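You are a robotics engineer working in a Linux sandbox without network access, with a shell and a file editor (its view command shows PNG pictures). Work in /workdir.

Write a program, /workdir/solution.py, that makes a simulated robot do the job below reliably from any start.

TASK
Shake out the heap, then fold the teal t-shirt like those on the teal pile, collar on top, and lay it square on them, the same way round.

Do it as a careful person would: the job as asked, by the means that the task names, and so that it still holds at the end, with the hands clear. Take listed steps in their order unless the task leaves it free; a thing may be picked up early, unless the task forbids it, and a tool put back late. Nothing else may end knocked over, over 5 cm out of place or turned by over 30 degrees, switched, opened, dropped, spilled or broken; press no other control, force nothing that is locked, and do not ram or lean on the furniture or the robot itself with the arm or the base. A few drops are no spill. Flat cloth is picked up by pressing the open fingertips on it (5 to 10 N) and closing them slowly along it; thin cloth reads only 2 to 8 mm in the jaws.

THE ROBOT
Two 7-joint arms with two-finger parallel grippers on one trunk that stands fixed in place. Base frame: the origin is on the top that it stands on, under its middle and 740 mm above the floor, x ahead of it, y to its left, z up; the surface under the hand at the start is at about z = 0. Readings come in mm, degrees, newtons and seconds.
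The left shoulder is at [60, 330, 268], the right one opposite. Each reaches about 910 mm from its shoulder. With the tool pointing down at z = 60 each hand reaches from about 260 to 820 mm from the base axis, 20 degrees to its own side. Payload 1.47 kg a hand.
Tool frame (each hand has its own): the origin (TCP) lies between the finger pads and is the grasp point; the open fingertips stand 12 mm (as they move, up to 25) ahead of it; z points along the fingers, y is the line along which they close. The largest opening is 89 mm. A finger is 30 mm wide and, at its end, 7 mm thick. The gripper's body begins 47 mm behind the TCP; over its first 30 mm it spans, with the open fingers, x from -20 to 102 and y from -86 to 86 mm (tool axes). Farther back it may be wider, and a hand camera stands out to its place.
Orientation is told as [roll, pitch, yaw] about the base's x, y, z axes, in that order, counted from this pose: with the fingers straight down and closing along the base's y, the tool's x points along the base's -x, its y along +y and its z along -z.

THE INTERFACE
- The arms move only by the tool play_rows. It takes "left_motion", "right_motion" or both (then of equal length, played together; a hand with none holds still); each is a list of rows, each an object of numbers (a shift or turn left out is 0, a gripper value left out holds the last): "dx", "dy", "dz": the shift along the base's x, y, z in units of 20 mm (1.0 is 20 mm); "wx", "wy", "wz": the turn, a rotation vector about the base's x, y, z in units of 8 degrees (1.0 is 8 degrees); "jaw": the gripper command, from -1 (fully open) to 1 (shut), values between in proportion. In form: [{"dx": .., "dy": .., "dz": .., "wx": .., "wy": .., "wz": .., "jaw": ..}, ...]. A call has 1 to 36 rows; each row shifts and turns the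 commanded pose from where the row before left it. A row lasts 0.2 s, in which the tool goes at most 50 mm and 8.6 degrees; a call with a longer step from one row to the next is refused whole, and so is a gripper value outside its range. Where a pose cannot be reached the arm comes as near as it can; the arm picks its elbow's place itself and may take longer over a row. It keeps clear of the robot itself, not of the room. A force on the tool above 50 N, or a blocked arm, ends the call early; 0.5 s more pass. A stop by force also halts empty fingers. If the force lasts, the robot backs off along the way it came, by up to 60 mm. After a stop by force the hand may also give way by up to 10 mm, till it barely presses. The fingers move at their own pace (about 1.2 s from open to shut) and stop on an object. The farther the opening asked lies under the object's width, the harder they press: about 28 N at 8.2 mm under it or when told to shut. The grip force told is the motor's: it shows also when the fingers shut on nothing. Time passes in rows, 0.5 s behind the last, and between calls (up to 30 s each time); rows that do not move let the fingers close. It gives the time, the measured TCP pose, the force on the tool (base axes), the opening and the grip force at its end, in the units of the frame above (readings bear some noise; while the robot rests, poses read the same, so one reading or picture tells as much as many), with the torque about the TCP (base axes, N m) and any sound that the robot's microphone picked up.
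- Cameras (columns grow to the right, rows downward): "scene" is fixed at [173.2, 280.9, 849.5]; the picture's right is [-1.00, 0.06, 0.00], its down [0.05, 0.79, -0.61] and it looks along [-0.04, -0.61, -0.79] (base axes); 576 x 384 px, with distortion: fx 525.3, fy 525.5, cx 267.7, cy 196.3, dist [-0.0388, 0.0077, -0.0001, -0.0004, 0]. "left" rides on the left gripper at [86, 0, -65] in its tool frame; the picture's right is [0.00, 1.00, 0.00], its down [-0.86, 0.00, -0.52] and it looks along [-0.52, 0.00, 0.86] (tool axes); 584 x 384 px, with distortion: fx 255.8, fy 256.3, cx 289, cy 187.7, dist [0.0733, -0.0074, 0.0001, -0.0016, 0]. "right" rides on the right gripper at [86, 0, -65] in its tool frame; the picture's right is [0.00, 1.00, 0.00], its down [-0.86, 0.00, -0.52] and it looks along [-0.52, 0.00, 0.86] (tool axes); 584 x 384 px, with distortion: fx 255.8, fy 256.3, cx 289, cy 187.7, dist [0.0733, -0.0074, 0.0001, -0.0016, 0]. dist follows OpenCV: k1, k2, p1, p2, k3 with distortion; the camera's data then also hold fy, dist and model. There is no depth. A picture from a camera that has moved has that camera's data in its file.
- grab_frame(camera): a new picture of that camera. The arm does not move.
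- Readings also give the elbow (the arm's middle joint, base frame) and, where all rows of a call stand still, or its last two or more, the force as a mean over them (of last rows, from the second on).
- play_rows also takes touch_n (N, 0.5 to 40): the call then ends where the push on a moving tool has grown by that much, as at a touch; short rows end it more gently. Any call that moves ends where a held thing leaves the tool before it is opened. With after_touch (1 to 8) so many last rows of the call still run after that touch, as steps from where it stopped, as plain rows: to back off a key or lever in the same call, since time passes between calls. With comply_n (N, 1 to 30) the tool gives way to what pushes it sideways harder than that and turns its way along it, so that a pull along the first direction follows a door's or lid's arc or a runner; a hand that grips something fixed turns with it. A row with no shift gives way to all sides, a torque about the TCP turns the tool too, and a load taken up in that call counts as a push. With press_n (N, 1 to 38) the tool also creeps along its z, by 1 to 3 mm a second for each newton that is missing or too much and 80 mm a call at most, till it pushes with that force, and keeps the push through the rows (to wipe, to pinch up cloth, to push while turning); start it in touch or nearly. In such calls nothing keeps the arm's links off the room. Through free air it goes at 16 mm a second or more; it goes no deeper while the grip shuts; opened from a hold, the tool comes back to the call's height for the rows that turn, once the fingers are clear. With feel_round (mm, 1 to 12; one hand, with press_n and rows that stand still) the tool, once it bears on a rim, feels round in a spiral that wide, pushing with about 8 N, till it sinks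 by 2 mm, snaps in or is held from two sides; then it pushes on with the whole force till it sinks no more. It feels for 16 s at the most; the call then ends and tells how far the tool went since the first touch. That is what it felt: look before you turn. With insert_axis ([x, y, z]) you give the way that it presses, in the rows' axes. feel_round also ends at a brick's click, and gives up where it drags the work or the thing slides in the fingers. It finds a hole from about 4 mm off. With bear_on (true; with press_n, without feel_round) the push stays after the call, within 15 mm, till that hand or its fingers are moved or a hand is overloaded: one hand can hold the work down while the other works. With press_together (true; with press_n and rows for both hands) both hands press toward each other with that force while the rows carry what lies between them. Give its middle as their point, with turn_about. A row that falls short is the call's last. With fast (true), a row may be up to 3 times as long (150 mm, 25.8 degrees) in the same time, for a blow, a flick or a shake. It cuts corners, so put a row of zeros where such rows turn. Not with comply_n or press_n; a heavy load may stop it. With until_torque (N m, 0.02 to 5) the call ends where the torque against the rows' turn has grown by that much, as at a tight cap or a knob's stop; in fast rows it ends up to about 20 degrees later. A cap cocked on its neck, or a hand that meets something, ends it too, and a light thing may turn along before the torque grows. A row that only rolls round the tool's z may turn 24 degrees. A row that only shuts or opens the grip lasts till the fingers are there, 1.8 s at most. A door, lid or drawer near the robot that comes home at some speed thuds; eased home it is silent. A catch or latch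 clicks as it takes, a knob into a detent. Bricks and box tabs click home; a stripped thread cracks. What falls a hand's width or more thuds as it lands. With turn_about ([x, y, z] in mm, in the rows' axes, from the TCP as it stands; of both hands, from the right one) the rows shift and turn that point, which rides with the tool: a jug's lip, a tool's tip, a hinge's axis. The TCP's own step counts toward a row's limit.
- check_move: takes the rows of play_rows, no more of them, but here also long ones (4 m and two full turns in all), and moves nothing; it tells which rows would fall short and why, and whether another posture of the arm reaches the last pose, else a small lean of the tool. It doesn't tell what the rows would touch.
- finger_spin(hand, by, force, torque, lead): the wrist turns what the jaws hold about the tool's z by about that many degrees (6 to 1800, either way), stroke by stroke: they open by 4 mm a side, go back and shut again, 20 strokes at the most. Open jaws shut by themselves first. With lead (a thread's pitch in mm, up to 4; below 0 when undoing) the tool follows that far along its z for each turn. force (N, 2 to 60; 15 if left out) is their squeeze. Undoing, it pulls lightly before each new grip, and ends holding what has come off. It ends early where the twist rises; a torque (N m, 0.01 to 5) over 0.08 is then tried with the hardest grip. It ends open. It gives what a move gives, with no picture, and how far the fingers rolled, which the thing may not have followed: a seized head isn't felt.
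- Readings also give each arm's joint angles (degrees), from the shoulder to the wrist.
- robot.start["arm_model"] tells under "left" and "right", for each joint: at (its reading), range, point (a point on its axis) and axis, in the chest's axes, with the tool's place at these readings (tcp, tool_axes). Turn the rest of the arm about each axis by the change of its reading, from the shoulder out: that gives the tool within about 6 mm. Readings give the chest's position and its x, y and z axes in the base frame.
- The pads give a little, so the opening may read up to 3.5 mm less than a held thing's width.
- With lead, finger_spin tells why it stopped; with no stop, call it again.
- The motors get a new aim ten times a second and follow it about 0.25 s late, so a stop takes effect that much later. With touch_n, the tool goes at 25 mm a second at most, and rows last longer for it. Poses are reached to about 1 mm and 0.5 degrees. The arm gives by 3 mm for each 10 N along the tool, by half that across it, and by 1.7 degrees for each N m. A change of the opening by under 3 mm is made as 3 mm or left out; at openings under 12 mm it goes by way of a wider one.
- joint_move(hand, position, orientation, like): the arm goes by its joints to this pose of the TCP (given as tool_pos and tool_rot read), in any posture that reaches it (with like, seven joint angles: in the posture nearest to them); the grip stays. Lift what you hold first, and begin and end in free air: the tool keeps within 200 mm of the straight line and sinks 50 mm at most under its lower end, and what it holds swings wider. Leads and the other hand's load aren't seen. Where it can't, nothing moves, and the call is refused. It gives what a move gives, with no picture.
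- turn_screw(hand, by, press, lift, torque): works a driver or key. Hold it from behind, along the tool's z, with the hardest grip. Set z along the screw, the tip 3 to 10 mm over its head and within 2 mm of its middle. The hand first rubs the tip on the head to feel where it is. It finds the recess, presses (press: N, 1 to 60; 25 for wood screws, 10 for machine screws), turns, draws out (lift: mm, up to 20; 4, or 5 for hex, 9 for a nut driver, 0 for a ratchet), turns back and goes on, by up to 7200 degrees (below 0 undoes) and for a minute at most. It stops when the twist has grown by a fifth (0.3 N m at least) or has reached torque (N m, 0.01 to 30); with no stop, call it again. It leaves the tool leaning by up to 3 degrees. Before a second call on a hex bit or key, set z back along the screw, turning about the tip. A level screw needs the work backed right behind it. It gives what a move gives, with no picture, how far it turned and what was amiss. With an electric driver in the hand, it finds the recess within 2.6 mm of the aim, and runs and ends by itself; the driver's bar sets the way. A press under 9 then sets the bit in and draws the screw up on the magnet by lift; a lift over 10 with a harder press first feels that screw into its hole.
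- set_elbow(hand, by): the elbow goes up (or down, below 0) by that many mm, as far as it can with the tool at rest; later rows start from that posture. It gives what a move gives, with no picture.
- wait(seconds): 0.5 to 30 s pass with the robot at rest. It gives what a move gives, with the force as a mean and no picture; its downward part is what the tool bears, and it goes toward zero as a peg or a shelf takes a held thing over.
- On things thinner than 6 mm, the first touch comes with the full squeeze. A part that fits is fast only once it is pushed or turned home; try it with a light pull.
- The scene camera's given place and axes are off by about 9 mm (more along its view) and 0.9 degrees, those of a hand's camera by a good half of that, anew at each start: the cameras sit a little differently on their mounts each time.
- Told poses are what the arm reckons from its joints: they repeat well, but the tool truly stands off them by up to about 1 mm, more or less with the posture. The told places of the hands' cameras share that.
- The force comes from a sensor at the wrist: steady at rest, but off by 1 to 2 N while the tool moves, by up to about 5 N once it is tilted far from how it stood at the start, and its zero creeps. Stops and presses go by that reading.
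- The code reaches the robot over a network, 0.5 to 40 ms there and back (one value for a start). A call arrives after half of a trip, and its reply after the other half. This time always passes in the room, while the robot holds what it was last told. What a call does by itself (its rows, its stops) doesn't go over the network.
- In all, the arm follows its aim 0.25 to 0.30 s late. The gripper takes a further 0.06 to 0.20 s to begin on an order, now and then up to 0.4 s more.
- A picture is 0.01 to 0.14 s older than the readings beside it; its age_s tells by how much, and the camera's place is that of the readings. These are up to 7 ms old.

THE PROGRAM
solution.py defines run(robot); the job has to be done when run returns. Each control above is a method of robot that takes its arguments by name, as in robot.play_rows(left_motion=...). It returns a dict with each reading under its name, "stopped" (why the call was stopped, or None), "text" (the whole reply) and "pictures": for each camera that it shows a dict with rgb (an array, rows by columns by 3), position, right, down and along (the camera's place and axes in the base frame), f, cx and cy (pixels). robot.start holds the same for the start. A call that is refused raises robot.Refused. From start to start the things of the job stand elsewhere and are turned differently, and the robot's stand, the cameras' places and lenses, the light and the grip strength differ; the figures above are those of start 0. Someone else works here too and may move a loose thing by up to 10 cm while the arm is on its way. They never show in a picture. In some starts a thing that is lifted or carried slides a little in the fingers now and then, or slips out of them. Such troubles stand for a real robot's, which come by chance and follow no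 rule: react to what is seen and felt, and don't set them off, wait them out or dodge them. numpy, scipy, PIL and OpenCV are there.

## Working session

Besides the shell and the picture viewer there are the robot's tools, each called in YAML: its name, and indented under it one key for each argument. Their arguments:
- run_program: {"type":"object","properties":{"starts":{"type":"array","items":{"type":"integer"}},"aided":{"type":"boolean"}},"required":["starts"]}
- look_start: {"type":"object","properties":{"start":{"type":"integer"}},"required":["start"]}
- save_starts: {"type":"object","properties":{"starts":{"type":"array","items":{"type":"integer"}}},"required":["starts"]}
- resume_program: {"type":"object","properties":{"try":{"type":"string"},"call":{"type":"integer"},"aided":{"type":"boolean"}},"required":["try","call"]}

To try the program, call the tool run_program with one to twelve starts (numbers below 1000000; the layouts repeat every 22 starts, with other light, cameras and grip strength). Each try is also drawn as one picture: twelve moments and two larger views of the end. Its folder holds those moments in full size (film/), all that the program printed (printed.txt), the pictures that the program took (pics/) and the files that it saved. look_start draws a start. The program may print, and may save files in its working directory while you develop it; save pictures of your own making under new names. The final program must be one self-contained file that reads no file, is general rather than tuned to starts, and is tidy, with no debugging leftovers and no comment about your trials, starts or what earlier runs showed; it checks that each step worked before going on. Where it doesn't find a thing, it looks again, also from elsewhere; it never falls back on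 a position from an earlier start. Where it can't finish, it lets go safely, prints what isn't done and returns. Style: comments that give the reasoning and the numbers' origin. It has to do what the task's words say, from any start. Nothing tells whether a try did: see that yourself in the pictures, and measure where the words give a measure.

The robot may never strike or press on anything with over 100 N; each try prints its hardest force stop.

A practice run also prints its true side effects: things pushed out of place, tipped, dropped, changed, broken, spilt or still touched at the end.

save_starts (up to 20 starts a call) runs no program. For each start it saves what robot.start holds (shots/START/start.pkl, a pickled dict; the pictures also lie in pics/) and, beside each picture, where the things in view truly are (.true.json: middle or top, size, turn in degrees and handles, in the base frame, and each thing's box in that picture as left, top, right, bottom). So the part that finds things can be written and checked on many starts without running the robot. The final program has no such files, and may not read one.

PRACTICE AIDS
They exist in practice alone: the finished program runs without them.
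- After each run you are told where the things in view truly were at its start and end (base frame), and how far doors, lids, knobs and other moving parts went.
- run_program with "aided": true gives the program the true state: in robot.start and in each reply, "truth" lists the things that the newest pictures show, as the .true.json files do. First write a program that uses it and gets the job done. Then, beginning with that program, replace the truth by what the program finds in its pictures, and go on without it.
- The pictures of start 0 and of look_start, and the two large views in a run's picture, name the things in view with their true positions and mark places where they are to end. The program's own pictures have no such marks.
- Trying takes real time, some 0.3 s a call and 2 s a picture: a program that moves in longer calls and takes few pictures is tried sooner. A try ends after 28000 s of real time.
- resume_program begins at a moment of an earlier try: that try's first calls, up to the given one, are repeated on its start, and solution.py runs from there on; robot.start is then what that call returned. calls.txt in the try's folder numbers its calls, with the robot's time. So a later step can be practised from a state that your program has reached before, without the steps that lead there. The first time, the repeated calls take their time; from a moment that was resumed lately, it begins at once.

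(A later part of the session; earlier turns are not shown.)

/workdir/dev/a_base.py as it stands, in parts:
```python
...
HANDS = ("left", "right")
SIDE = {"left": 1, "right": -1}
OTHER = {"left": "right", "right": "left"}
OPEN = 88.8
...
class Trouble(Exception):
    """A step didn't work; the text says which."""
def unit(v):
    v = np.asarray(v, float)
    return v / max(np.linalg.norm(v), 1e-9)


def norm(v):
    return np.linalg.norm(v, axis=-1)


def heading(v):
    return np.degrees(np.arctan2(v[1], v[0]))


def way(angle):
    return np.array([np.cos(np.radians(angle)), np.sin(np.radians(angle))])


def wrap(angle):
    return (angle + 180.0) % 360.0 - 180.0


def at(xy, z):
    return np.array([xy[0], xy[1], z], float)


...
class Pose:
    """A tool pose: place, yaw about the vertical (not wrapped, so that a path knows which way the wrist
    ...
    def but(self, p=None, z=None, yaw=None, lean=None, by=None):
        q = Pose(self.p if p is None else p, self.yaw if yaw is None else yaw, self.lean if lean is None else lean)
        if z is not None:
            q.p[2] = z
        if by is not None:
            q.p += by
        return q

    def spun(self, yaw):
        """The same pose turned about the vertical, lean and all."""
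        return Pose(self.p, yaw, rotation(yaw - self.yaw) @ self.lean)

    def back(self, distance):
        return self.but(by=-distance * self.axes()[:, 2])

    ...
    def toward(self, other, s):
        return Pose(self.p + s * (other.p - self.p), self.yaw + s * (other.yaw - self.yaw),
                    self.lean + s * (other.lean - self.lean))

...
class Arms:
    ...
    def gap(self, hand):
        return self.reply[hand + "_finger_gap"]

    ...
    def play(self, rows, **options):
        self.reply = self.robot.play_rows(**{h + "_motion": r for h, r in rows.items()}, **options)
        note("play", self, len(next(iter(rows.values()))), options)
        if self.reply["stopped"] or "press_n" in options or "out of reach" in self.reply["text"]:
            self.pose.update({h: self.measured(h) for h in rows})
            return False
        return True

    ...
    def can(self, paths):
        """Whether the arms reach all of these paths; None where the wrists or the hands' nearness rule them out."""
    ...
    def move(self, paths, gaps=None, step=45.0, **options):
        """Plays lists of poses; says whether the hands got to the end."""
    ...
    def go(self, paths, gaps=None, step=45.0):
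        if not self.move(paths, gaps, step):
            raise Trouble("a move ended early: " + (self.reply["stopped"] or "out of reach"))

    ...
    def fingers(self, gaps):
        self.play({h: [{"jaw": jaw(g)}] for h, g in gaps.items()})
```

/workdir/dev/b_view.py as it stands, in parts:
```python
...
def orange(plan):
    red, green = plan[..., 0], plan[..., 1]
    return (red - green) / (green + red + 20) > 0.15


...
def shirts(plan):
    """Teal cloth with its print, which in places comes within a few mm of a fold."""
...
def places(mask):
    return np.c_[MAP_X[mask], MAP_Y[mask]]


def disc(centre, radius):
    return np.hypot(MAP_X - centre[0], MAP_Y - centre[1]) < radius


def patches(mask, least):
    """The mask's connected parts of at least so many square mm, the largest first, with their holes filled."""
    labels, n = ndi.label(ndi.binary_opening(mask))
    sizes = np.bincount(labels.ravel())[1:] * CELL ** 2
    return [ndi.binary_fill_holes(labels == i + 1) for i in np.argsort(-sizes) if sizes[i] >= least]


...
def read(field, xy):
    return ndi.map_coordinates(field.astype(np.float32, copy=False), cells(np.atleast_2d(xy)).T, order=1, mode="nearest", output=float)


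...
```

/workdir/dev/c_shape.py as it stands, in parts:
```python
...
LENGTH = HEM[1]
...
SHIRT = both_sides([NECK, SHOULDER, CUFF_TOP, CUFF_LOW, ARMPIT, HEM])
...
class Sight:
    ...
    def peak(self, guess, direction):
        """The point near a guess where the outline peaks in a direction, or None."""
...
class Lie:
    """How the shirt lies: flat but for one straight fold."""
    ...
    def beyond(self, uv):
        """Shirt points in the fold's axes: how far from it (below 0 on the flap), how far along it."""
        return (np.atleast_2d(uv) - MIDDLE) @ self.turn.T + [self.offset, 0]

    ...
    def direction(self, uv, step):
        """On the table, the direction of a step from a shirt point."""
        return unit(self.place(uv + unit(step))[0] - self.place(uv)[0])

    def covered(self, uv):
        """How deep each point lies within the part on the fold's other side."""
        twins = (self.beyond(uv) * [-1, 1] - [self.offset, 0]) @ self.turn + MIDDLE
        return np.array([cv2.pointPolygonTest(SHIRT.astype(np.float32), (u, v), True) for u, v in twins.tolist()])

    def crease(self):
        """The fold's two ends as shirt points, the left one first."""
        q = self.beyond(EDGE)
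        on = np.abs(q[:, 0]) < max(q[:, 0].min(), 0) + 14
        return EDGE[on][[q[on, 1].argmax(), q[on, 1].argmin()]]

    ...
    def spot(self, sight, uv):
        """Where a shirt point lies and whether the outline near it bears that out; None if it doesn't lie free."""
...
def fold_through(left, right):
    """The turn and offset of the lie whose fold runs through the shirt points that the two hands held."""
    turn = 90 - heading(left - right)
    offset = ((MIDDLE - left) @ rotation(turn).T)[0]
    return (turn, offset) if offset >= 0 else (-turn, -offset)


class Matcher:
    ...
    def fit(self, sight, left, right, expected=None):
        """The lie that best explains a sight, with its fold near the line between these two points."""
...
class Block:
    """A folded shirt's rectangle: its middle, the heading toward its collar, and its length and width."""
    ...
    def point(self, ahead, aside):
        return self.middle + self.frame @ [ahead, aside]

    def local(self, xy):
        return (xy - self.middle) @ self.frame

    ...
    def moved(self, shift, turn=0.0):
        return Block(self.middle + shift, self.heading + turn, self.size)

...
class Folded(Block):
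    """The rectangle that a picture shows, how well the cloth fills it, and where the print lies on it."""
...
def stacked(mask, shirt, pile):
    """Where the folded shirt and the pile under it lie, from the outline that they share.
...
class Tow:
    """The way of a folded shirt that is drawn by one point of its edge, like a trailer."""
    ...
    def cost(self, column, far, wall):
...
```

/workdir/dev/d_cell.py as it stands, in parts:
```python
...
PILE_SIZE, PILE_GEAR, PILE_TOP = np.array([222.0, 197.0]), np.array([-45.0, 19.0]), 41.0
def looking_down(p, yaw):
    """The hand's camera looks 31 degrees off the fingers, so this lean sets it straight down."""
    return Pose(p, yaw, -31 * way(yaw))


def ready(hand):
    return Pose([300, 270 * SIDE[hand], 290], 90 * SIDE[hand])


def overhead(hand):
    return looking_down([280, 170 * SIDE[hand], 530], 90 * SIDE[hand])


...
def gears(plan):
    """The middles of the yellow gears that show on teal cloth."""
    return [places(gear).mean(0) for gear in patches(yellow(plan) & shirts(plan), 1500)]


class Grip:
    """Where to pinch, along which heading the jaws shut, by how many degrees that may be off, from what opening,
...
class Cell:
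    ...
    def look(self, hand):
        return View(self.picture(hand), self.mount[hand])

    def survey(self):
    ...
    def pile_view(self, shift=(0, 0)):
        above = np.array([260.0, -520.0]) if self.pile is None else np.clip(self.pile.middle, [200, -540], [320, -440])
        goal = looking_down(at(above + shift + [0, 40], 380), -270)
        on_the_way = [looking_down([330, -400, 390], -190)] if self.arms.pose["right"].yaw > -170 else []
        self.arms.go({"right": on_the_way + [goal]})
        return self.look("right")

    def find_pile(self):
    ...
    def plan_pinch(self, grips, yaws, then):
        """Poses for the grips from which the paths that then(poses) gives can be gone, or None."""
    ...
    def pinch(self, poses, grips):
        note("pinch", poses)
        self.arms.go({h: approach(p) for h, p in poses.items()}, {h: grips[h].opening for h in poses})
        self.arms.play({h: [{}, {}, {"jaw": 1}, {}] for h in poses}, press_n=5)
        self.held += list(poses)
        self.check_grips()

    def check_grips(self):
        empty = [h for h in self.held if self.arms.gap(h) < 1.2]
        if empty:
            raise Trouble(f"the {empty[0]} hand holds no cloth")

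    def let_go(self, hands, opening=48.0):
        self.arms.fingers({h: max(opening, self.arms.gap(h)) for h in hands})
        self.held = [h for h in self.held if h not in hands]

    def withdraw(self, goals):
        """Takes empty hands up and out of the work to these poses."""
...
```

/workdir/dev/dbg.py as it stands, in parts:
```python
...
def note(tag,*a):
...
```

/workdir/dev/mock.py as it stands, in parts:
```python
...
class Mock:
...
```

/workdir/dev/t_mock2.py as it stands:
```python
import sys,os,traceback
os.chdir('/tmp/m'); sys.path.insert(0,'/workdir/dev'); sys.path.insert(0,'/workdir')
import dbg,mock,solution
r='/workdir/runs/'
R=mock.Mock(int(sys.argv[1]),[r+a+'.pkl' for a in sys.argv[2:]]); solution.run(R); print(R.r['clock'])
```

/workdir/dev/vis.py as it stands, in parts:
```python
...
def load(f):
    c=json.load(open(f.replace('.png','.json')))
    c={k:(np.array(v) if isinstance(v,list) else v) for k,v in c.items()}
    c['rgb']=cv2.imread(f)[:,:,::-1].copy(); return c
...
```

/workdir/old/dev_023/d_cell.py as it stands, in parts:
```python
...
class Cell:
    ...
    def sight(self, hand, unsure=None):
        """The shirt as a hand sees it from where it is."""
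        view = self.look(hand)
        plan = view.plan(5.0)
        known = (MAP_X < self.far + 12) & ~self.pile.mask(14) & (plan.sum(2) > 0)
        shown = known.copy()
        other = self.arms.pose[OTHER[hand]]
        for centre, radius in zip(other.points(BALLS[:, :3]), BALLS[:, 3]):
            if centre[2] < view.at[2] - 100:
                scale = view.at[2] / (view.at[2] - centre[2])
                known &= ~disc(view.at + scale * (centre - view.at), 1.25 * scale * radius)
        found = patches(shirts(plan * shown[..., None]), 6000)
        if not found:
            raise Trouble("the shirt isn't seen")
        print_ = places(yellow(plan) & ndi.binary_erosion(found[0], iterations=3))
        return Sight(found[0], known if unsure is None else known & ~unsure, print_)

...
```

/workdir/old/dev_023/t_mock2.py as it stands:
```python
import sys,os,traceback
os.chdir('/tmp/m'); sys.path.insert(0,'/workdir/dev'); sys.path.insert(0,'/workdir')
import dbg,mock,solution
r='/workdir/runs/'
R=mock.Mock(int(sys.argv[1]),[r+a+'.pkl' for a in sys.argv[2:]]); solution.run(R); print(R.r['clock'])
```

```bash
cd /workdir/dev; cat > e_job.py <<'E'
from d_cell import *

HANG_Z = 535.0
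GEAR = np.array([0.0, 162.0])
FOLD_U, HALF_V = 88.0, 240.0
PACKET = np.array([232.0, 205.0])
ROUNDS = 12

Laid = collections.namedtuple("Laid", "ends pleats expected")


def on_side(u, v, side):
    return np.array([side * u, v], float)


def corner_grip(corner):
    tip, outward, _ = corner
    return Grip(tip - 15 * outward, heading(outward) + 90, 40, 50)


class Job(Cell):
    def __init__(self, robot):
        super().__init__(robot)
        self.matcher = Matcher()
        self.towel_home = self.parking = None
        self.laid = None
        self.face_up = False
        self.guesses = 0
        self.rounds = 0

    # ---- the towel
    def find_towel(self, near):
        found = patches(orange(self.look("left").plan(25.0)) & disc(near, 260), 5000)
        return places(found[0]).mean(0) if found else None

    def move_towel(self, source, goal):
        arms, grasp = self.arms, Pose(at(source, 36), 90)
        arms.go({"left": [grasp.but(z=200), grasp.but(z=90), grasp]}, {"left": OPEN})
        arms.fingers({"left": 0})
        ends = [grasp.but(p=at(p - [30, 0], 130)) for p in (source, goal)]
        arms.go({"left": ends + [grasp.but(p=at(goal, 70)), grasp.but(p=at(goal, 42))]})
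        arms.fingers({"left": OPEN})
        arms.go({"left": grasp.but(p=at(goal, 170))})

    def clear_towel(self):
        self.arms.go({"left": overhead("left"), "right": ready("right")})
        self.towel_home = self.find_towel([self.far - 100, 0])
        self.parking = np.array([self.far - 130, 460])
        note("towel", self.towel_home)
        self.move_towel(self.towel_home, self.parking)

    def return_towel(self):
        self.withdraw({"left": looking_down(at(self.parking + [0, -20], 330), 90), "right": ready("right")})
        self.move_towel(self.find_towel(self.parking), self.towel_home)
        self.arms.go({"left": overhead("left")})
        note("towel back", self.find_towel(self.towel_home), self.towel_home)

    # ---- hanging and laying
    def shake(self):
        self.arms.play({h: [{"dz": -4}, {"dz": 4}] * 3 + [{}] for h in self.held}, fast=True)
        self.check_grips()

    def trail_path(self, hand, pose):
        s, x = SIDE[hand], min(300, self.far - 170)
        return [pose.back(60), Pose([x, 0.5 * pose.p[1], 330], 90 * s, (0, -10 * s)), Pose([x, -60 * s, 660], 90 * s, (0, -50 * s))]

    def trail(self):
        """Shakes the shirt by one hand and draws it out along the table."""
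        arms, (hand,) = self.arms, self.held
        s, x = SIDE[hand], min(300, self.far - 170)
        note("trail", hand)
        self.laid, self.face_up, self.guesses = None, False, 0
        self.withdraw({OTHER[hand]: Pose([330, -400 * s, 400], -90 * s, (0, 20 * s))})
        arms.go({hand: self.trail_path(hand, arms.pose[hand])})
        self.shake()
        arms.go({hand: [Pose([x, -200 * s, 600], 90 * s, (0, -50 * s)), Pose([x, 60 * s, 440], 90 * s, (0, -35 * s)),
                        Pose([x, 310 * s, 150], 90 * s, (0, -15 * s))]})
        self.check_grips()

    def centre_y(self):
        return float(np.clip(self.pile.corners()[:, 1].max() + 250, 0, 25))

    def span(self):
        return norm(self.arms.pose["left"].p - self.arms.pose["right"].p)

    def hang_paths(self, poses):
        a, b = (poses[h].p[:2] for h in HANDS)
        span = max(norm(a - b), 245)
        paths = {h: [poses[h].back(70)] for h in HANDS}
        for s, z in ((0.25, 210), (0.65, 360), (1, HANG_Z)):
            middle = (1 - s) * (a + b) / 2 + s * np.array([self.far - 45, self.centre_y()])
            half = ((1 - s) * norm(a - b) + s * span) / 2 * way(90 + (1 - s) * wrap(heading(a - b) - 90))
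            for h in HANDS:
                paths[h].append(poses[h].toward(Pose(poses[h].p, 90 * SIDE[h]), s).but(p=at(middle + SIDE[h] * half, z)))
        return paths

    def hang(self):
        """Lifts the shirt by both hands, draws it taut and shakes it."""
        arms = self.arms
        arms.go(self.hang_paths(arms.pose))
        self.check_grips()
        apart = (610 - self.span()) / 2
        slack = arms.move({h: arms.pose[h].but(by=[0, SIDE[h] * apart, 0]) for h in HANDS}, step=5, touch_n=1.5)
        self.check_grips()
        if slack:
            raise Trouble("the shirt doesn't come taut")
        arms.go({h: arms.pose[h].but(by=[0, -SIDE[h] * 7, 0]) for h in HANDS})
        self.shake()

    def abreast(self, x, z, lean_x=0.0, widest=400.0):
        """Both hands on a line across the table, as far apart as they are, each leaning clear of its own column."""
        poses = {}
        for h in HANDS:
            xy = np.array([x, np.clip(self.centre_y() + SIDE[h] * self.span() / 2, -widest, widest)])
            lean = np.clip((250 - norm(xy - self.arms.foot[h])) / 4.5, 0, np.clip((self.span() - 250) / 4.5, 0, 25))
            poses[h] = Pose(at(xy, z), 90 * SIDE[h], (lean_x, SIDE[h] * lean))
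        return poses

    def lay(self, points=None):
        """Lays the hanging shirt down toward the robot; points are the shirt points that the hands should hold."""
        arms, span, start = self.arms, self.span(), self.far - 5
        expected, depth = None, 450 if span < 320 else 350
        if points and abs(span - norm(points["left"] - points["right"])) < 45:
            expected = fold_through(points["left"], points["right"])
            depth = Lie(*expected, 0, 0, 0).beyond(SHIRT)[:, 0].max()
        for nearest in (90, 105, 130, 170, 220):
            end = max(nearest, start - depth - 5)
            pleats = max(0, depth + 5 - (start - end))
            marks = [self.abreast(start, depth + 25), self.abreast(end + 120, pleats + 160, widest=245),
                     self.abreast(end, pleats + 48, widest=200), self.abreast(end, 42, widest=200)]
            paths = {h: [mark[h] for mark in marks] for h in HANDS}
            if arms.can({h: p + [p[-1].back(90)] for h, p in paths.items()}):
                break
        else:
            raise Trouble("no room to lay the shirt down")
        note("lay", span, float(depth), float(end), float(pleats), expected is not None)
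        arms.go(paths, step=36)
        self.check_grips()
        ends = [np.array([end - pleats - 12, self.centre_y() + SIDE[h] * span / 2]) for h in HANDS]
        self.laid = Laid(ends, MAP_X < end + 35 if pleats > 30 else None, expected)
        self.face_up = expected is not None and not self.face_up

    def look_down(self, level=5.0):
        hand = OTHER[self.held[0]] if self.held else "left"
        self.withdraw({hand: overhead(hand)} if self.held else {"left": overhead("left"), "right": ready("right")})
        return self.sight(hand, level, self.laid and self.laid.pleats)

    def put_down(self):
        """Lowers whatever the hands hold and lets go of it."""
        arms = self.arms
        low = {h: arms.pose[h].but(z=70) for h in self.held if arms.pose[h].p[2] > 140 and arms.gap(h) > 1.2}
        for pose in low.values():
            pose.p[0] = np.clip(pose.p[0], 240, self.far - 130)
            pose.p[1] = np.clip(pose.p[1], -200, 260)
            pose.lean *= 0
        if low and arms.can(low):
            arms.move(low)
        self.laid = None
        self.let_go(HANDS)
        self.withdraw({h: ready(h) for h in HANDS})

    # ---- opening out
    def take_pair(self, grips):
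        """Pinches with the free hand or with both, so that both hold the shirt; gives the hand of each grip, or None."""
        orders = [[OTHER[self.held[0]]]] if len(grips) == 1 else [HANDS, HANDS[::-1]]
        for hands in orders:
            order = dict(zip(hands, grips))
            xy = {h: order[h].xy if h in order else self.arms.pose[h].p[:2] for h in HANDS}
            turn = wrap(heading(xy["left"] - xy["right"]) - 90)
            if abs(turn) > 105 or norm(xy["left"] - xy["right"]) < 215:
                continue
            if len(order) == 2 and self.held:
                keeper = self.held[0]
                self.let_go([keeper])
                self.withdraw({keeper: ready(keeper)})
            poses = self.plan_pinch(order, {h: 90 * SIDE[h] + turn for h in order}, self.hang_paths)
            if poses:
                self.pinch(poses, order)
                return hands
        return None

    def judge_face(self, sight, lie):
        """The print tells which face is up; where pleats or the flap may hide it, the count of turns has to."""
        place = lie.place(GEAR)[0]
        if lie.beyond(GEAR)[0, 0] > 0 and np.sum(norm(sight.print_ - place) < 65) * CELL ** 2 > 1600:
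            self.face_up = True
        elif sight.printed < 200 and lie.covered(GEAR)[0] < 10 and read(sight.sure, place)[0] > 35:
            self.face_up = False

    def fold_grips(self, sight, lie, side):
        """The grips on the line where a side is to be folded under, or None unless the outline bears both out."""
        top, hem = (lie.spot(sight, on_side(FOLD_U, v, side)) for v in (35, LENGTH - 20))
        if not (top and hem and hem.sure):
            return None
        neck = sight.peak(top.xy - 31 * top.outward - 35 * top.down, -top.down)
        if neck is None and not top.sure:
            return None
        xy = top.xy if neck is None else neck + 31 * top.outward + 33 * top.down
        if abs(norm(xy - hem.xy) - (LENGTH - 55)) > 35:
            return None
        return [Grip(p, heading(xy - hem.xy) + 90, 0) for p in (xy, hem.xy)]

    def holds(self, lie, far_side, lengthwise):
        """The shirt points to pinch next, the best first: one beside the kept hand's, or two."""
        kept = lie.crease()[HANDS.index(self.held[0])] if self.held else None
        for s in (far_side, -far_side):
            hem, shoulder = on_side(150, LENGTH - 20, s), on_side(135, 68, s)
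            if kept is not None and norm(kept - hem) < 90:
                yield [shoulder], hem
            elif lengthwise or kept is None:
                yield [hem, shoulder], None
            if kept is not None and s * kept[0] > 150 and kept[1] < 230:
                yield [hem], kept - [s * 15, 0]
        yield [on_side(150, LENGTH - 20, s) for s in (1, -1)], None

    def take_known(self, sight, lie):
        """Takes the shirt by points that its lie reveals, and lays it more open or folds its sides under."""
        far_side = max((1, -1), key=lambda s: lie.beyond([s * 100, 240])[0, 0])
        lengthwise = lie.direction(on_side(150, 240, far_side), [far_side, 0])[0] > 0.75
        self.judge_face(sight, lie)
        grips = self.fold_grips(sight, lie, far_side) if lengthwise and self.face_up and lie.match > 0.84 else None
        if grips and self.take_pair(grips):
            note("hold", "fold")
            self.hang()
            self.fold_sides()
            return True
        for points, kept in self.holds(lie, far_side, lengthwise):
            spots = [lie.spot(sight, uv) for uv in points]
            if not all(spot and (spot.sure or self.laid.expected) for spot in spots):
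                continue
            by_hem = len(points) == 2 and points[0][1] == points[1][1]
            hands = self.take_pair([Grip(spot.xy, heading(spot.down if by_hem else spot.outward), 40) for spot in spots])
            if hands:
                note("hold", "hem" if by_hem else "side", points, kept)
                self.hang()
                self.lay({OTHER[hands[0]]: kept} | dict(zip(hands, points)))
                self.let_go(self.held[:1] if by_hem or not self.laid.expected else HANDS)
                return True
        return False

    def take_corners(self, sight):
        """Takes the shirt by corners of its outline, whichever part of it they may be."""
        arms, corners, was_laid = self.arms, sight.corners(), self.laid is not None
        middle = places(sight.mask).mean(0)

        def ranked(reach):
            return sorted(corners, key=lambda c: -reach(c[0]) - 70 * min(c[2], 1.2))

        self.guesses += 1
        if self.held and self.guesses <= 4:
            keeper = self.held[0]
            best = ranked(lambda xy: xy[0] if was_laid else norm(xy - arms.pose[keeper].p[:2]))
            note("corners", [(np.round(c[0]).tolist(), round(c[2], 2)) for c in best])
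            for corner in best[:2]:
                if self.take_pair([corner_grip(corner)]):
                    self.hang()
                    self.lay()
                    fresh = OTHER[keeper]
                    self.let_go([keeper if was_laid or arms.gap(fresh) < max(5.2, arms.gap(keeper) - 1) else fresh])
                    return
        if self.held and was_laid and self.guesses > 4:
            return self.trail()
        if self.held:
            self.put_down()
        best = ranked(lambda xy: xy[0])
        if self.guesses <= 4:
            partners = [c for c in best[1:] if c[2] > 0.55 and norm(c[0] - best[0][0]) > (260 if was_laid else 380)]
            for partner in partners[:2]:
                hands = self.take_pair([corner_grip(best[0]), corner_grip(partner)])
                if hands:
                    self.hang()
                    self.lay()
                    self.let_go(hands[1:])
                    return
        for corner in (best if was_laid else ranked(lambda xy: norm(xy - middle)))[:6]:
            for hand in HANDS if corner[0][1] > -220 else HANDS[::-1]:
                grips = {hand: corner_grip(corner)}
                poses = self.plan_pinch(grips, {hand: 90 * SIDE[hand]}, lambda p: {hand: self.trail_path(hand, p[hand])[:2]})
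                if poses:
                    self.pinch(poses, grips)
                    return self.trail()
        raise Trouble("no corner of the shirt is in reach")

    def open_out(self, sight):
        lie = self.matcher.fit(sight, *self.laid.ends, self.laid.expected) if self.laid else None
        note("lie", sight, lie)
        if not (lie and lie.match > 0.78 and self.take_known(sight, lie)):
            self.take_corners(sight)

    # ---- folding
    def fold_sides(self):
        near = min(190.0, self.far - 265)
        marks = [self.abreast(*m) for m in ((near + 160, 385), (near, 234), (near + 50, 179), (near + 180, 62, -20), (near + 203, 38, -25))]
        self.arms.go({h: [mark[h] for mark in marks] for h in HANDS}, step=26)
        self.check_grips()
        self.let_go(HANDS, 30)
        self.laid, self.face_up, self.guesses = None, False, 0

    def neat(self, sight, length, leeway):
        """The sight as a strip or packet of this length with the print in its place, or None."""
        if self.held or sight.printed < 1600:
            return None
        gear_ahead = length / 2 - GEAR[1]
        block = Folded(sight.mask, sight.print_, heading(gear_ahead * (sight.print_.mean(0) - places(sight.mask).mean(0))))
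        faults = np.abs([(block.size[0] - length) / leeway, (block.size[1] - PACKET[1]) / 13, block.sticks_out / 14,
                         (1 - block.filled) / 0.1, (block.gear[0] - gear_ahead) / 20, block.gear[1] / 17])
        if faults[0] < 4:
            note("block", block, np.round(faults * 100).astype(int))
        return block if faults.max() < 1 + max(0, self.rounds - 10) / 25 else None

    def tows(self, shirt, goal):
        """The ways to tow a packet from the table onto the pile with their costs, the best first."""
        wall = self.pile.corners()[:, 1].min() - 25
        found = [Tow(shirt, goal.moved(-13 * way(goal.heading + hitch)), hitch, leads)
                 for hitch in (-195, -180, -165, -105, -90, -75) for leads in itertools.product((0.2, 0.35, 0.55), repeat=2)]
        return sorted(((tow.cost(self.arms.foot["right"], self.far, wall), tow) for tow in found), key=lambda option: option[0])

    def fold_in_half(self, strip):
        ahead, half = strip.gear[0] - (HALF_V - GEAR[1]), strip.size[1] / 2 - 22
        grips = {h: Grip(strip.point(ahead, SIDE[h] * half), strip.heading, 0, 50) for h in HANDS}
        y = max(-50, self.pile.corners()[:, 1].max() + 230)
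        packets = [Block([min(330, self.far - 15 - np.abs(way(a)) @ [164, 102]), y], a, PACKET) for a in range(-15, 91, 15)
                   if abs(a - strip.heading) < 150]
        packets.sort(key=lambda p: self.tows(p, self.pile)[0][0] + 0.1 * abs(p.heading - strip.heading))

        def paths(poses):
            turn = packet.heading - strip.heading
            marks = [(strip.point(ahead + a, 0), 0, z) for a, z in ((0, 45), (50, 140), (150, 250), (200, 295))]
            lay = [(packet.point(a - 106, 0), turn, z) for a, z in ((315, 295), (315, 255), (285, 225), (190, 212), (20, 62), (0, 40))]
            marks += [((1 - s) * marks[-1][0] + s * lay[0][0], s * turn, 295) for s in (0.2, 0.4, 0.6, 0.8)] + lay
            return {h: [poses[h].spun(poses[h].yaw + a).but(p=at(xy + SIDE[h] * half * way(strip.heading + a + 90), z))
                        for xy, a, z in marks] for h in HANDS}

        for packet in packets:
            poses = self.plan_pinch(grips, {h: 90 * SIDE[h] for h in HANDS}, paths)
            if poses:
                break
        else:
            raise Trouble("the arms can't make the half fold")
        note("hold", "half", packet)
        self.pinch(poses, grips)
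        self.arms.go(paths(poses), step=26)
        self.check_grips()
        self.let_go(HANDS, 30)

    # ---- laying it on the pile
    def tow_path(self, tow, pose, on_pile):
        end, foot, wall = tow.run[-1], self.arms.foot["right"], self.pile.corners()[:, 1].min() - 25
        heights = ([0, end], [88, 84]) if on_pile else ([0, 15, 130, end - 90, end], [45, 55, 128, 128, 76])
        path = []
        for run in np.linspace(0, end, 2 + int(end / 30)):
            x, y, now = (np.interp(run, tow.run, values) for values in (*tow.grips.T, tow.headings))
            lean = -(0 if on_pile else min(20, run / 4)) * way(now + tow.hitch)
            lean[1] = min(lean[1], np.degrees((y - wall - 110) / 269))
            inward, reach = unit(foot - [x, y]), norm(foot - [x, y])
            lean += max(0, min(30, np.degrees((235 - reach) / 269)) - lean @ inward) * inward
            path.append(Pose([x, y, np.interp(run, *heights)], pose.yaw + now - tow.headings[0], lean))
        return path + [path[-1].back(70)]

    def draw(self, tows, on_pile):
        """Draws the packet along the first of these ways that the arm can go; gives that way."""
        for tow in tows:
            grips = {"right": Grip(tow.grips[0], tow.headings[0] + 90 * round(tow.hitch / 90), 0, 60, on_pile * PILE_TOP)}
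            poses = self.plan_pinch(grips, {"right": -150}, lambda p: {"right": self.tow_path(tow, p["right"], on_pile)})
            if poses:
                note("hold", "tow", tow.hitch, tow.grips[::10].round().tolist(), tow.headings[::10].round())
                self.pinch(poses, grips)
                path = self.tow_path(tow, poses["right"], on_pile)
                self.arms.go({"right": path[:-1]}, step=20)
                self.check_grips()
                self.let_go(["right"], 40)
                self.arms.go({"right": [path[-1], path[-1].but(z=280)]})
                return tow
        raise Trouble("the arm can't draw the shirt onto the pile")

    def on_pile(self, guess, gear):
        """Where the packet and the pile's top shirt lie now."""
        plan = self.pile_view().plan(PILE_TOP + 12)
        note("scene", self.robot)
        seen = min(gears(plan), key=lambda xy: norm(xy - guess.point(*gear)), default=None)
        if seen is None:
            raise Trouble("the shirt's print doesn't show on the pile")
        mask = max(patches(shirts(plan), 20000), key=lambda m: read(m, seen)[0])
        return stacked(mask, guess.moved(seen - guess.point(*gear)), self.pile)

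    def deliver(self, packet):
        self.withdraw({"left": ready("left").but(by=[0, 60, 100])})
        self.find_pile()
        self.withdraw({"right": ready("right")})
        options = self.tows(packet, self.pile)
        note("tows", [(round(c), t.hitch) for c, t in options[:5]])
        tow = self.draw([tow for _, tow in options[:24:3]], False)
        shirt = Block(self.pile.middle, self.pile.heading, packet.size)
        for _ in range(3):
            shirt, pile = self.on_pile(shirt, packet.gear)
            shift, turn = pile.local(shirt.middle), wrap(shirt.heading - pile.heading)
            error = (np.abs(shift) + shirt.size[::-1] / 2 * abs(way(turn)[1])).max()
            note("on pile", shirt, pile, shift, turn, error)
            if error < 16 or norm(shift) < 14:
                return
            hitch = wrap(heading(pile.middle - shirt.middle) - shirt.heading)
            goal = shirt.moved((pile.middle - shirt.middle) * max(0.1, 1 - 14 / norm(shift)))
            self.draw([Tow(shirt, goal, hitch)], True)

    def work(self):
        for self.rounds in range(ROUNDS):
            try:
                sight = self.look_down()
                if sight is None:
                    raise Trouble("the shirt isn't seen")
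                packet, strip = self.neat(sight, PACKET[0], 12), self.neat(sight, LENGTH - 3, 22)
                if packet or strip:
                    note("lie", sight, None)
                if packet:
                    return self.deliver(packet)
                if strip:
                    self.fold_in_half(strip)
                else:
                    self.open_out(sight)
            except Trouble as why:
                note("trouble", why)
                self.put_down()
        raise Trouble("the shirt didn't come to lie folded on the pile")


def run(robot):
    job = Job(robot)
    note("job", job)
    try:
        job.survey()
        job.find_pile()
        job.clear_towel()
        job.work()
    except Trouble as why:
        print("Not done:", why)
        job.put_down()
        note("lie", job.look_down(), None)
    job.return_towel()
E
cat > ../solution.py <<'E'
import sys; sys.path.insert(0,'/workdir/dev')
import dbg
from e_job import run
E
mkdir -p /tmp/m; cd /tmp/m; rm -f *; python /workdir/dev/t_mock2.py 14 $(for i in 01 02 03 04 05 06 07 08 09 10 11 12 13 14; do echo 013_start14/v0$i; done) 017_start14/v015 018_start14/v016 013_start14/v009 $(ls /workdir/runs/021_start14/v*.pkl | tail -1 | sed 's/.*runs.//; s/.pkl//'); grep '^#\|^look' log.txt | cut -c1-220
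```

```text
Not done: the shirt didn't come to lie folded on the pile
look 1 c2 [[137, -123, 3], [222, -106, 20], [226, -228, 1], [156, -50, 1]] neck [303.0, -175.0, 3.0] 0.17
look 2 c4 [[137, -123, 3], [222, -106, 20], [226, -228, 1], [156, -50, 1]] neck [303.0, -175.0, 3.0] 0.17
look 3 c6 [[137, -123, 3], [222, -106, 20], [226, -228, 1], [156, -50, 1]] neck [303.0, -175.0, 3.0] 0.17
look 4 c8 [[137, -123, 3], [222, -106, 20], [226, -228, 1], [156, -50, 1]] neck [303.0, -175.0, 3.0] 0.17
look 5 c11 [[137, -123, 3], [222, -106, 20], [226, -228, 1], [156, -50, 1]] neck [303.0, -175.0, 3.0] 0.17
look 6 c13 [[137, -123, 3], [222, -106, 20], [226, -228, 1], [156, -50, 1]] neck [303.0, -175.0, 3.0] 0.17
look 7 c15 [[137, -123, 3], [222, -106, 20], [226, -228, 1], [156, -50, 1]] neck [303.0, -175.0, 3.0] 0.17
look 8 c17 [[137, -123, 3], [222, -106, 20], [226, -228, 1], [156, -50, 1]] neck [303.0, -175.0, 3.0] 0.17
# survey [ 0.1  0.6  0.2 -3.6  5.9 -3.9] [-0.1 -0.2  0.1  3.5 -1.5 -0.5] 535.43 870
look 9 c20 [[137, -123, 3], [222, -106, 20], [226, -228, 1], [156, -50, 1]] neck [303.0, -175.0, 3.0] 0.17
# pile <[ 241. -502.] -8.5 [223. 198.]> fill 0.99 out 5 gear [-44.9  18.6] 0.93
look 10 c22 [[137, -123, 3], [222, -106, 20], [226, -228, 1], [156, -50, 1]] neck [303.0, -175.0, 3.0] 0.17
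# towel [449.5 -12.3]
look 11 c30 [[137, -123, 3], [222, -106, 20], [226, -228, 1], [156, -50, 1]] neck [303.0, -175.0, 3.0] 0.17
# lie area 28 print 608.0
# pinch {'right': <[ 232. -223.   34.] -76 [  3. -12.]>}
# trail right
look 12 c41 [[343, 95, 2], [365, -55, 25], [295, -296, 93], [293, 127, 6]] neck [220.0, -101.0, 2.0] 0.28
# lie area 46 print 0.0
# corners [([302.0, 132.0], 1.21), ([356.0, 84.0], 0.7), ([252.0, 60.0], 0.21), ([372.0, 12.0], 0.31), ([392.0, -68.0], 0.69), ([228.0, -34.0], 0.21), ([218.0, -76.0], 0.45), ([224.0, -154.0], 0.59)]
# pinch {'left': <[297. 118.  31.] 72 [0. 0.]>}
# lay 452.09 350.0 175.43 0.0 False
look 13 c54 [[477, 158, 2], [453, -184, 5], [157, -221, 2], [170, 244, 38]] neck [219.0, 37.0, 2.0] 0.65
# lie area 113 print 0.0 [268.6  76.6 137.4   7.6  -2.7] 0.943 [[-259, 122], [253, 133]]
# spot [-150.  448.] [456.  132.9] [-1.2 -3.9 -0.7] 1.0
# pinch {'right': <[456. 133.  31.] -5 [ 0. -0.]>}
# hold side [array([-150.,  448.])] [-244.1  122.6]
# lay 313.47 490.77 90.0 55.34 True
look 14 c67 [[165, -197, 6], [341, -257, 7], [445, 61, 1], [98, 177, 28]] neck [222.0, 198.0, 2.0] 0.72
# block <[228. -20.] 72.7 [419. 356.]> fill 0.85 out 30 gear [82.  35.2] [ 208 1165  216  150   57  207]
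# lie area 126 print 2576.0 [176.8 208.3  -3.1  -3.2  -0.3] 0.911 [[206, 79], [210, 210]]
# spot [-88.  35.] [308. 164.] [ 4.7 -3.8  2.9] 1.0
# spot [-88. 448.] [ 256.7 -222.8] [-22.1  19.6  -5.6] 1.0
# pinch {'left': <[307. 167.  31.] 83 [0. 0.]>, 'right': <[ 257. -223.   31.] -97 [-0. -0.]>}
# hold fold
look 15 c79 [[254, -230, 2], [352, -219, 2], [295, 162, 6], [353, 108, 7]] neck [264.0, 238.0, 2.0] 0.53
# block <[297.   3.] 89.9 [464. 200.]> fill 0.98 out 11 gear [87.5 32.5] [  6  35  80  22  85 191]
# lie area 90 print 3552.0
# pinch {'left': <[389. 205.  31.] 87 [0. 0.]>, 'right': <[ 384. -215.   31.] -48 [ 0. -0.]>}
# lay 443.9 350.0 175.43 0.0 False
look 16 c92 [[234, 125, 7], [408, 101, 15], [323, 76, 7], [306, 33, 11]] neck [260.0, 130.0, 4.0] 0.3
# lie area 50 print 3340.0 [ 97.3  38.1 189.8 -28.4  -0.9] 0.5 [[173, 218], [-173, 289]]
# corners [([420.0, 92.0], 0.77), ([398.0, -98.0], 0.77), ([416.0, 12.0], 0.22), ([316.0, 132.0], 0.53), ([202.0, -106.0], 0.83)]
# pinch {'right': <[408.  84.  31.] 14 [0. 0.]>}
# lay 284.57 450.0 90.0 14.57 False
look 17 c105 [[137, -123, 3], [222, -106, 20], [226, -228, 1], [156, -50, 1]] neck [303.0, -175.0, 3.0] 0.17
# trouble the shirt isn't seen
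look 18 c111 [[349, -470, 52], [317, -615, 51], [294, -532, 48], [244, -509, 53]] neck [348.0, -491.0, 57.0] 0.28
# trouble the shirt isn't seen
look 19 c117 [[349, -470, 52], [317, -615, 51], [294, -532, 48], [244, -509, 53]] neck [348.0, -491.0, 57.0] 0.28
# trouble the shirt isn't seen
look 20 c123 [[349, -470, 52], [317, -615, 51], [294, -532, 48], [244, -509, 53]] neck [348.0, -491.0, 57.0] 0.28
# trouble the shirt isn't seen
look 21 c129 [[349, -470, 52], [317, -615, 51], [294, -532, 48], [244, -509, 53]] neck [348.0, -491.0, 57.0] 0.28
# trouble the shirt isn't seen
look 22 c135 [[349, -470, 52], [317, -615, 51], [294, -532, 48], [244, -509, 53]] neck [348.0, -491.0, 57.0] 0.28
# trouble the shirt isn't seen
look 23 c142 [[349, -470, 52], [317, -615, 51], [294, -532, 48], [244, -509, 53]] neck [348.0, -491.0, 57.0] 0.28Traceback (most recent call last):
  File "/workdir/dev/e_job.py", line 433, in run
    job.work()
    ~~~~~~~~^^
  File "/workdir/dev/e_job.py", line 423, in work
    raise Trouble("the shirt didn't come to lie folded on the pile")
a_base.Trouble: the shirt didn't come to lie folded on the pile

During handling of the above exception, another exception occurred:

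Traceback (most recent call last):
  File "/workdir/dev/t_mock2.py", line 5, in <module>
    R=mock.Mock(int(sys.argv[1]),[r+a+'.pkl' for a in sys.argv[2:]]); solution.run(R); print(R.r['clock'])
                                                                      ~~~~~~~~~~~~^^^
  File "/workdir/dev/e_job.py", line 437, in run
    note("lie", job.look_down(), None)
    ~~~~^^^^^^^^^^^^^^^^^^^^^^^^^^^^^^
  File "/workdir/dev/a_base.py", line 19, in note
    HOOK[0](*a)
    ~~~~~~~^^^^
  File "/workdir/dev/dbg.py", line 26, in note
    pickle.dump((np.packbits(s.mask),np.packbits(s.known),s.printed,None if l is None else (l.numbers,l.match)),open(f'l{N[0]:03d}.pkl','wb'))
                             ^^^^^^
AttributeError: 'NoneType' object has no attribute 'mask'
```

```bash
cd /workdir/dev; cat > /tmp/dl.py <<'E'
import sys,os,pickle,time; os.chdir('/tmp/m'); sys.path.insert(0,'/workdir/dev')
import dbg,mock,glob
from e_job import *
r='/workdir/runs/'
last=sorted(glob.glob(r+'021_start14/v*.pkl'))[-1]
R=mock.Mock(14,[r+'017_start14/v015.pkl',r+'018_start14/v016.pkl',r+'013_start14/v009.pkl',last])
job=Job(R); note('job',job); S=pickle.load(open(r+'018_start14/s016.pkl','rb')); job.mount=S['mount']; job.far=S['far']; job.pile=Block([241,-502],-8.5,[223,198]); job.arms.pose=S['pose']
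job.rounds=100
s=job.look_down(); strip=job.neat(s,465,22); t=time.time(); job.fold_in_half(strip); print(time.time()-t)
s=job.look_down(); p=job.neat(s,232,12); job.deliver(p)
print([ (q['name'],q['centre'],q.get('yaw'),q.get('corners')) for q in pickle.load(open(last,'rb'))[1]])
E
python /tmp/dl.py; grep '^#\|^look' /tmp/m/log.txt | cut -c1-220 | uniq -c
```

```text
0.19839954376220703
[('teal t-shirt', [228.0, -501.0, 54.0], None, [[109.0, -579.0, 43.0], [307.0, -643.0, 40.0], [358.0, -422.0, 35.0], [130.0, -389.0, 63.0]]), ('towel', [384.0, 451.0, 18.0], None, [[299.0, 398.0, 11.0], [387.0, 356.0, 17.0], [490.0, 498.0, 8.0], [412.0, 571.0, 1.0]]), ('folded teal t-shirt', [229.0, -509.0, 31.0], -113.0, None), ('folded teal t-shirt', [247.0, -506.0, 10.0], -105.0, None), ('box leaflet', [635.0, 207.0, 133.0], -90.0, None)]
      1 look 1 c0 [[254, -230, 2], [352, -219, 2], [295, 162, 6], [353, 108, 7]] neck [264.0, 238.0, 2.0] 0.53
      1 # block <[297.   3.] 89.9 [464. 200.]> fill 0.98 out 11 gear [87.5 32.5] [  6  35  80  22  85 191]
      1 # can: wrist
      1 # hold half <[330. -50.] -15.0 [232. 205.]>
      1 # pinch {'left': <[219.  13.  34.] 180 [12. -0.]>, 'right': <[375.  12.  31.] -180 [-0.  0.]>}
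      1 look 2 c9 [[234, 125, 7], [408, 101, 15], [323, 76, 7], [306, 33, 11]] neck [260.0, 130.0, 4.0] 0.3
      1 # block <[299.  11.] 87.8 [233. 225.]> fill 0.97 out 11 gear [-33.3  34. ] [  6 153  79  26  63 200]
      1 look 3 c13 [[137, -123, 3], [222, -106, 20], [226, -228, 1], [156, -50, 1]] neck [303.0, -175.0, 3.0] 0.17
      1 # pile <[ 241. -502.] -8.5 [223. 198.]> fill 0.99 out 5 gear [-44.9  18.6] 0.93
      1 # tows [(37, -105), (42, -105), (46, -105), (46, -105), (48, -90)]
      1 # hold tow -105 [[391.0, -17.0], [410.0, -158.0], [351.0, -282.0], [287.0, -415.0], [208.0, -578.0]] [88. 45. 12. -3. -8.]
      1 # pinch {'right': <[391. -17.  31.] -92 [-0. -0.]>}
      1 look 4 c24 [[349, -470, 52], [317, -615, 51], [294, -532, 48], [244, -509, 53]] neck [348.0, -491.0, 57.0] 0.28
      1 look 5 c25 [[349, -470, 52], [317, -615, 51], [294, -532, 48], [244, -509, 53]] neck [348.0, -491.0, 57.0] 0.28
      1 # on pile <[ 228. -505.] -13.1 [233. 225.]> <[ 234. -505.] -13.6 [223. 198.]> [-5.5 -1.7] 0.46 6.38
```

```bash
cd /workdir/dev; python - <<'E'
s=open('e_job.py').read()
s=s.replace("gear_ahead = length / 2 - GEAR[1]","gear_ahead = length / 2 - 151")
s=s.replace("ROUNDS = 12","ROUNDS = 11")
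open('e_job.py','w').write(s)
s=open('dbg.py').read()
s=s.replace("        s,l=a\n","        s,l=a\n        if s is None: return\n")
open('dbg.py','w').write(s)
E
cd /tmp/m; for st in 0 2 3 5 7 9 10 12 16; do python /workdir/dev/t_mock2.py $st $(ls /workdir/runs/013_start$st/v0*.pkl | head -19 | sed 's/.*runs.//; s/.pkl//') 2>&1 | tail -1; grep '^# hold\|trouble\|no plan\|^# trail' log.txt | cut -c1-60 | tr '\n' ';'; echo; done
```

```text
TypeError: 'NoneType' object is not subscriptable
# trail left;# trail left;# trail left;# no plan [('left', array([ 305.2, -169.6]), 46, 24)];# trail right;
TypeError: 'NoneType' object is not subscriptable
# trail left;# hold side [array([-135.,   68.])] [-150.  448.];# trail right;# trail left;
333.9
# no plan [('left', array([ 156.9, -148.2]), 199, 24)];# trail right;# hold hem [array([150., 448.]), array([-150.,  448.])] None;# trail right;
TypeError: 'NoneType' object is not subscriptable
# trail left;# hold side [array([135.,  68.])] [150. 448.];# no plan [('left', array([ 498.6, -140.2]), 49, 24)];# trail right;
346.7
# trail left;# hold hem [array([150., 448.]), array([-150.,  448.])] None;# hold side [array([135.,  68.])] [150. 448.];# hold side [array([-150.,  448.]), array([-135.,   68.])] N;# hold fold;# hold side [array([-150.,  448.]), array([-135.,   68.])] N;
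TypeError: 'NoneType' object is not subscriptable
# trail left;# hold side [array([-135.,   68.])] [-150.  448.];# hold side [array([-150.,  448.]), array([-135.,   68.])] N;# hold fold;# trail right;# trail right;# trail right;
338.4
# trail left;# hold side [array([150., 448.])] [207.   88.3];# hold side [array([150., 448.]), array([135.,  68.])] None;# hold fold;# hold side [array([150., 448.]), array([135.,  68.])] None;# hold side [array([150., 448.])] [248.4 112.7];# hold side [array([150., 448.])] [238.4 133.8];
TypeError: 'NoneType' object is not subscriptable
# no plan [('left', array([ 158.5, -148.3]), 197, 24)];# trail right;# trail left;# trail left;
325.4
# trail left;# hold hem [array([150., 448.]), array([-150.,  448.])] None;# hold side [array([135.,  68.])] [150. 448.];# hold side [array([-150.,  448.])] [-211.7   91.1];# hold side [array([150., 448.])] [222.6  97.5];# trail left;
```

```bash
cd /workdir/dev; python - <<'E'
s=open('e_job.py').read()
s=s.replace('''        self.withdraw({OTHER[hand]: Pose([330, -400 * s, 400], -90 * s, (0, 20 * s))})
''','''        self.withdraw({OTHER[hand]: aside(OTHER[hand])})
''')
s=s.replace('''                grips = {hand: corner_grip(corner)}
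''','''                grips = {hand: corner_grip(corner)}
                self.withdraw({OTHER[hand]: aside(OTHER[hand])})
''')
s=s.replace('''        self.withdraw({"left": ready("left").but(by=[0, 60, 100])})''','''        self.withdraw({"left": aside("left")})''')
open('e_job.py','w').write(s)
s=open('d_cell.py').read()
s=s.replace('''def overhead(hand):''','''def aside(hand):
    return Pose([330, 400 * SIDE[hand], 400], 90 * SIDE[hand], (0, -20 * SIDE[hand]))


def overhead(hand):''')
open('d_cell.py','w').write(s)
E
cd /tmp/m; for st in 0 3 5; do python /workdir/dev/t_mock2.py $st $(ls /workdir/runs/013_start$st/v0*.pkl | head -19 | sed 's/.*runs.//; s/.pkl//') 2>&1 | tail -6 | head -3; grep '^# hold\|trouble\|no plan\|^# trail' log.txt | cut -c1-60 | tr '\n' ';'; echo; done; cp -r /workdir/dev /workdir/old/dev_024
```

```text
    arms, grasp = self.arms, Pose(at(source, 36), 90)
                                  ~~^^^^^^^^^^^^
  File "/workdir/dev/a_base.py", line 51, in at
# trail left;# trail left;# trail left;# trail left;
Not done: the shirt didn't come to lie folded on the pile
329.9
# trail left;# hold side [array([150., 448.])] [224.8 160.5];# trail left;
    arms, grasp = self.arms, Pose(at(source, 36), 90)
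                                  ~~^^^^^^^^^^^^
  File "/workdir/dev/a_base.py", line 51, in at
# trail left;# hold side [array([135.,  68.])] [150. 448.];# trail left;
```

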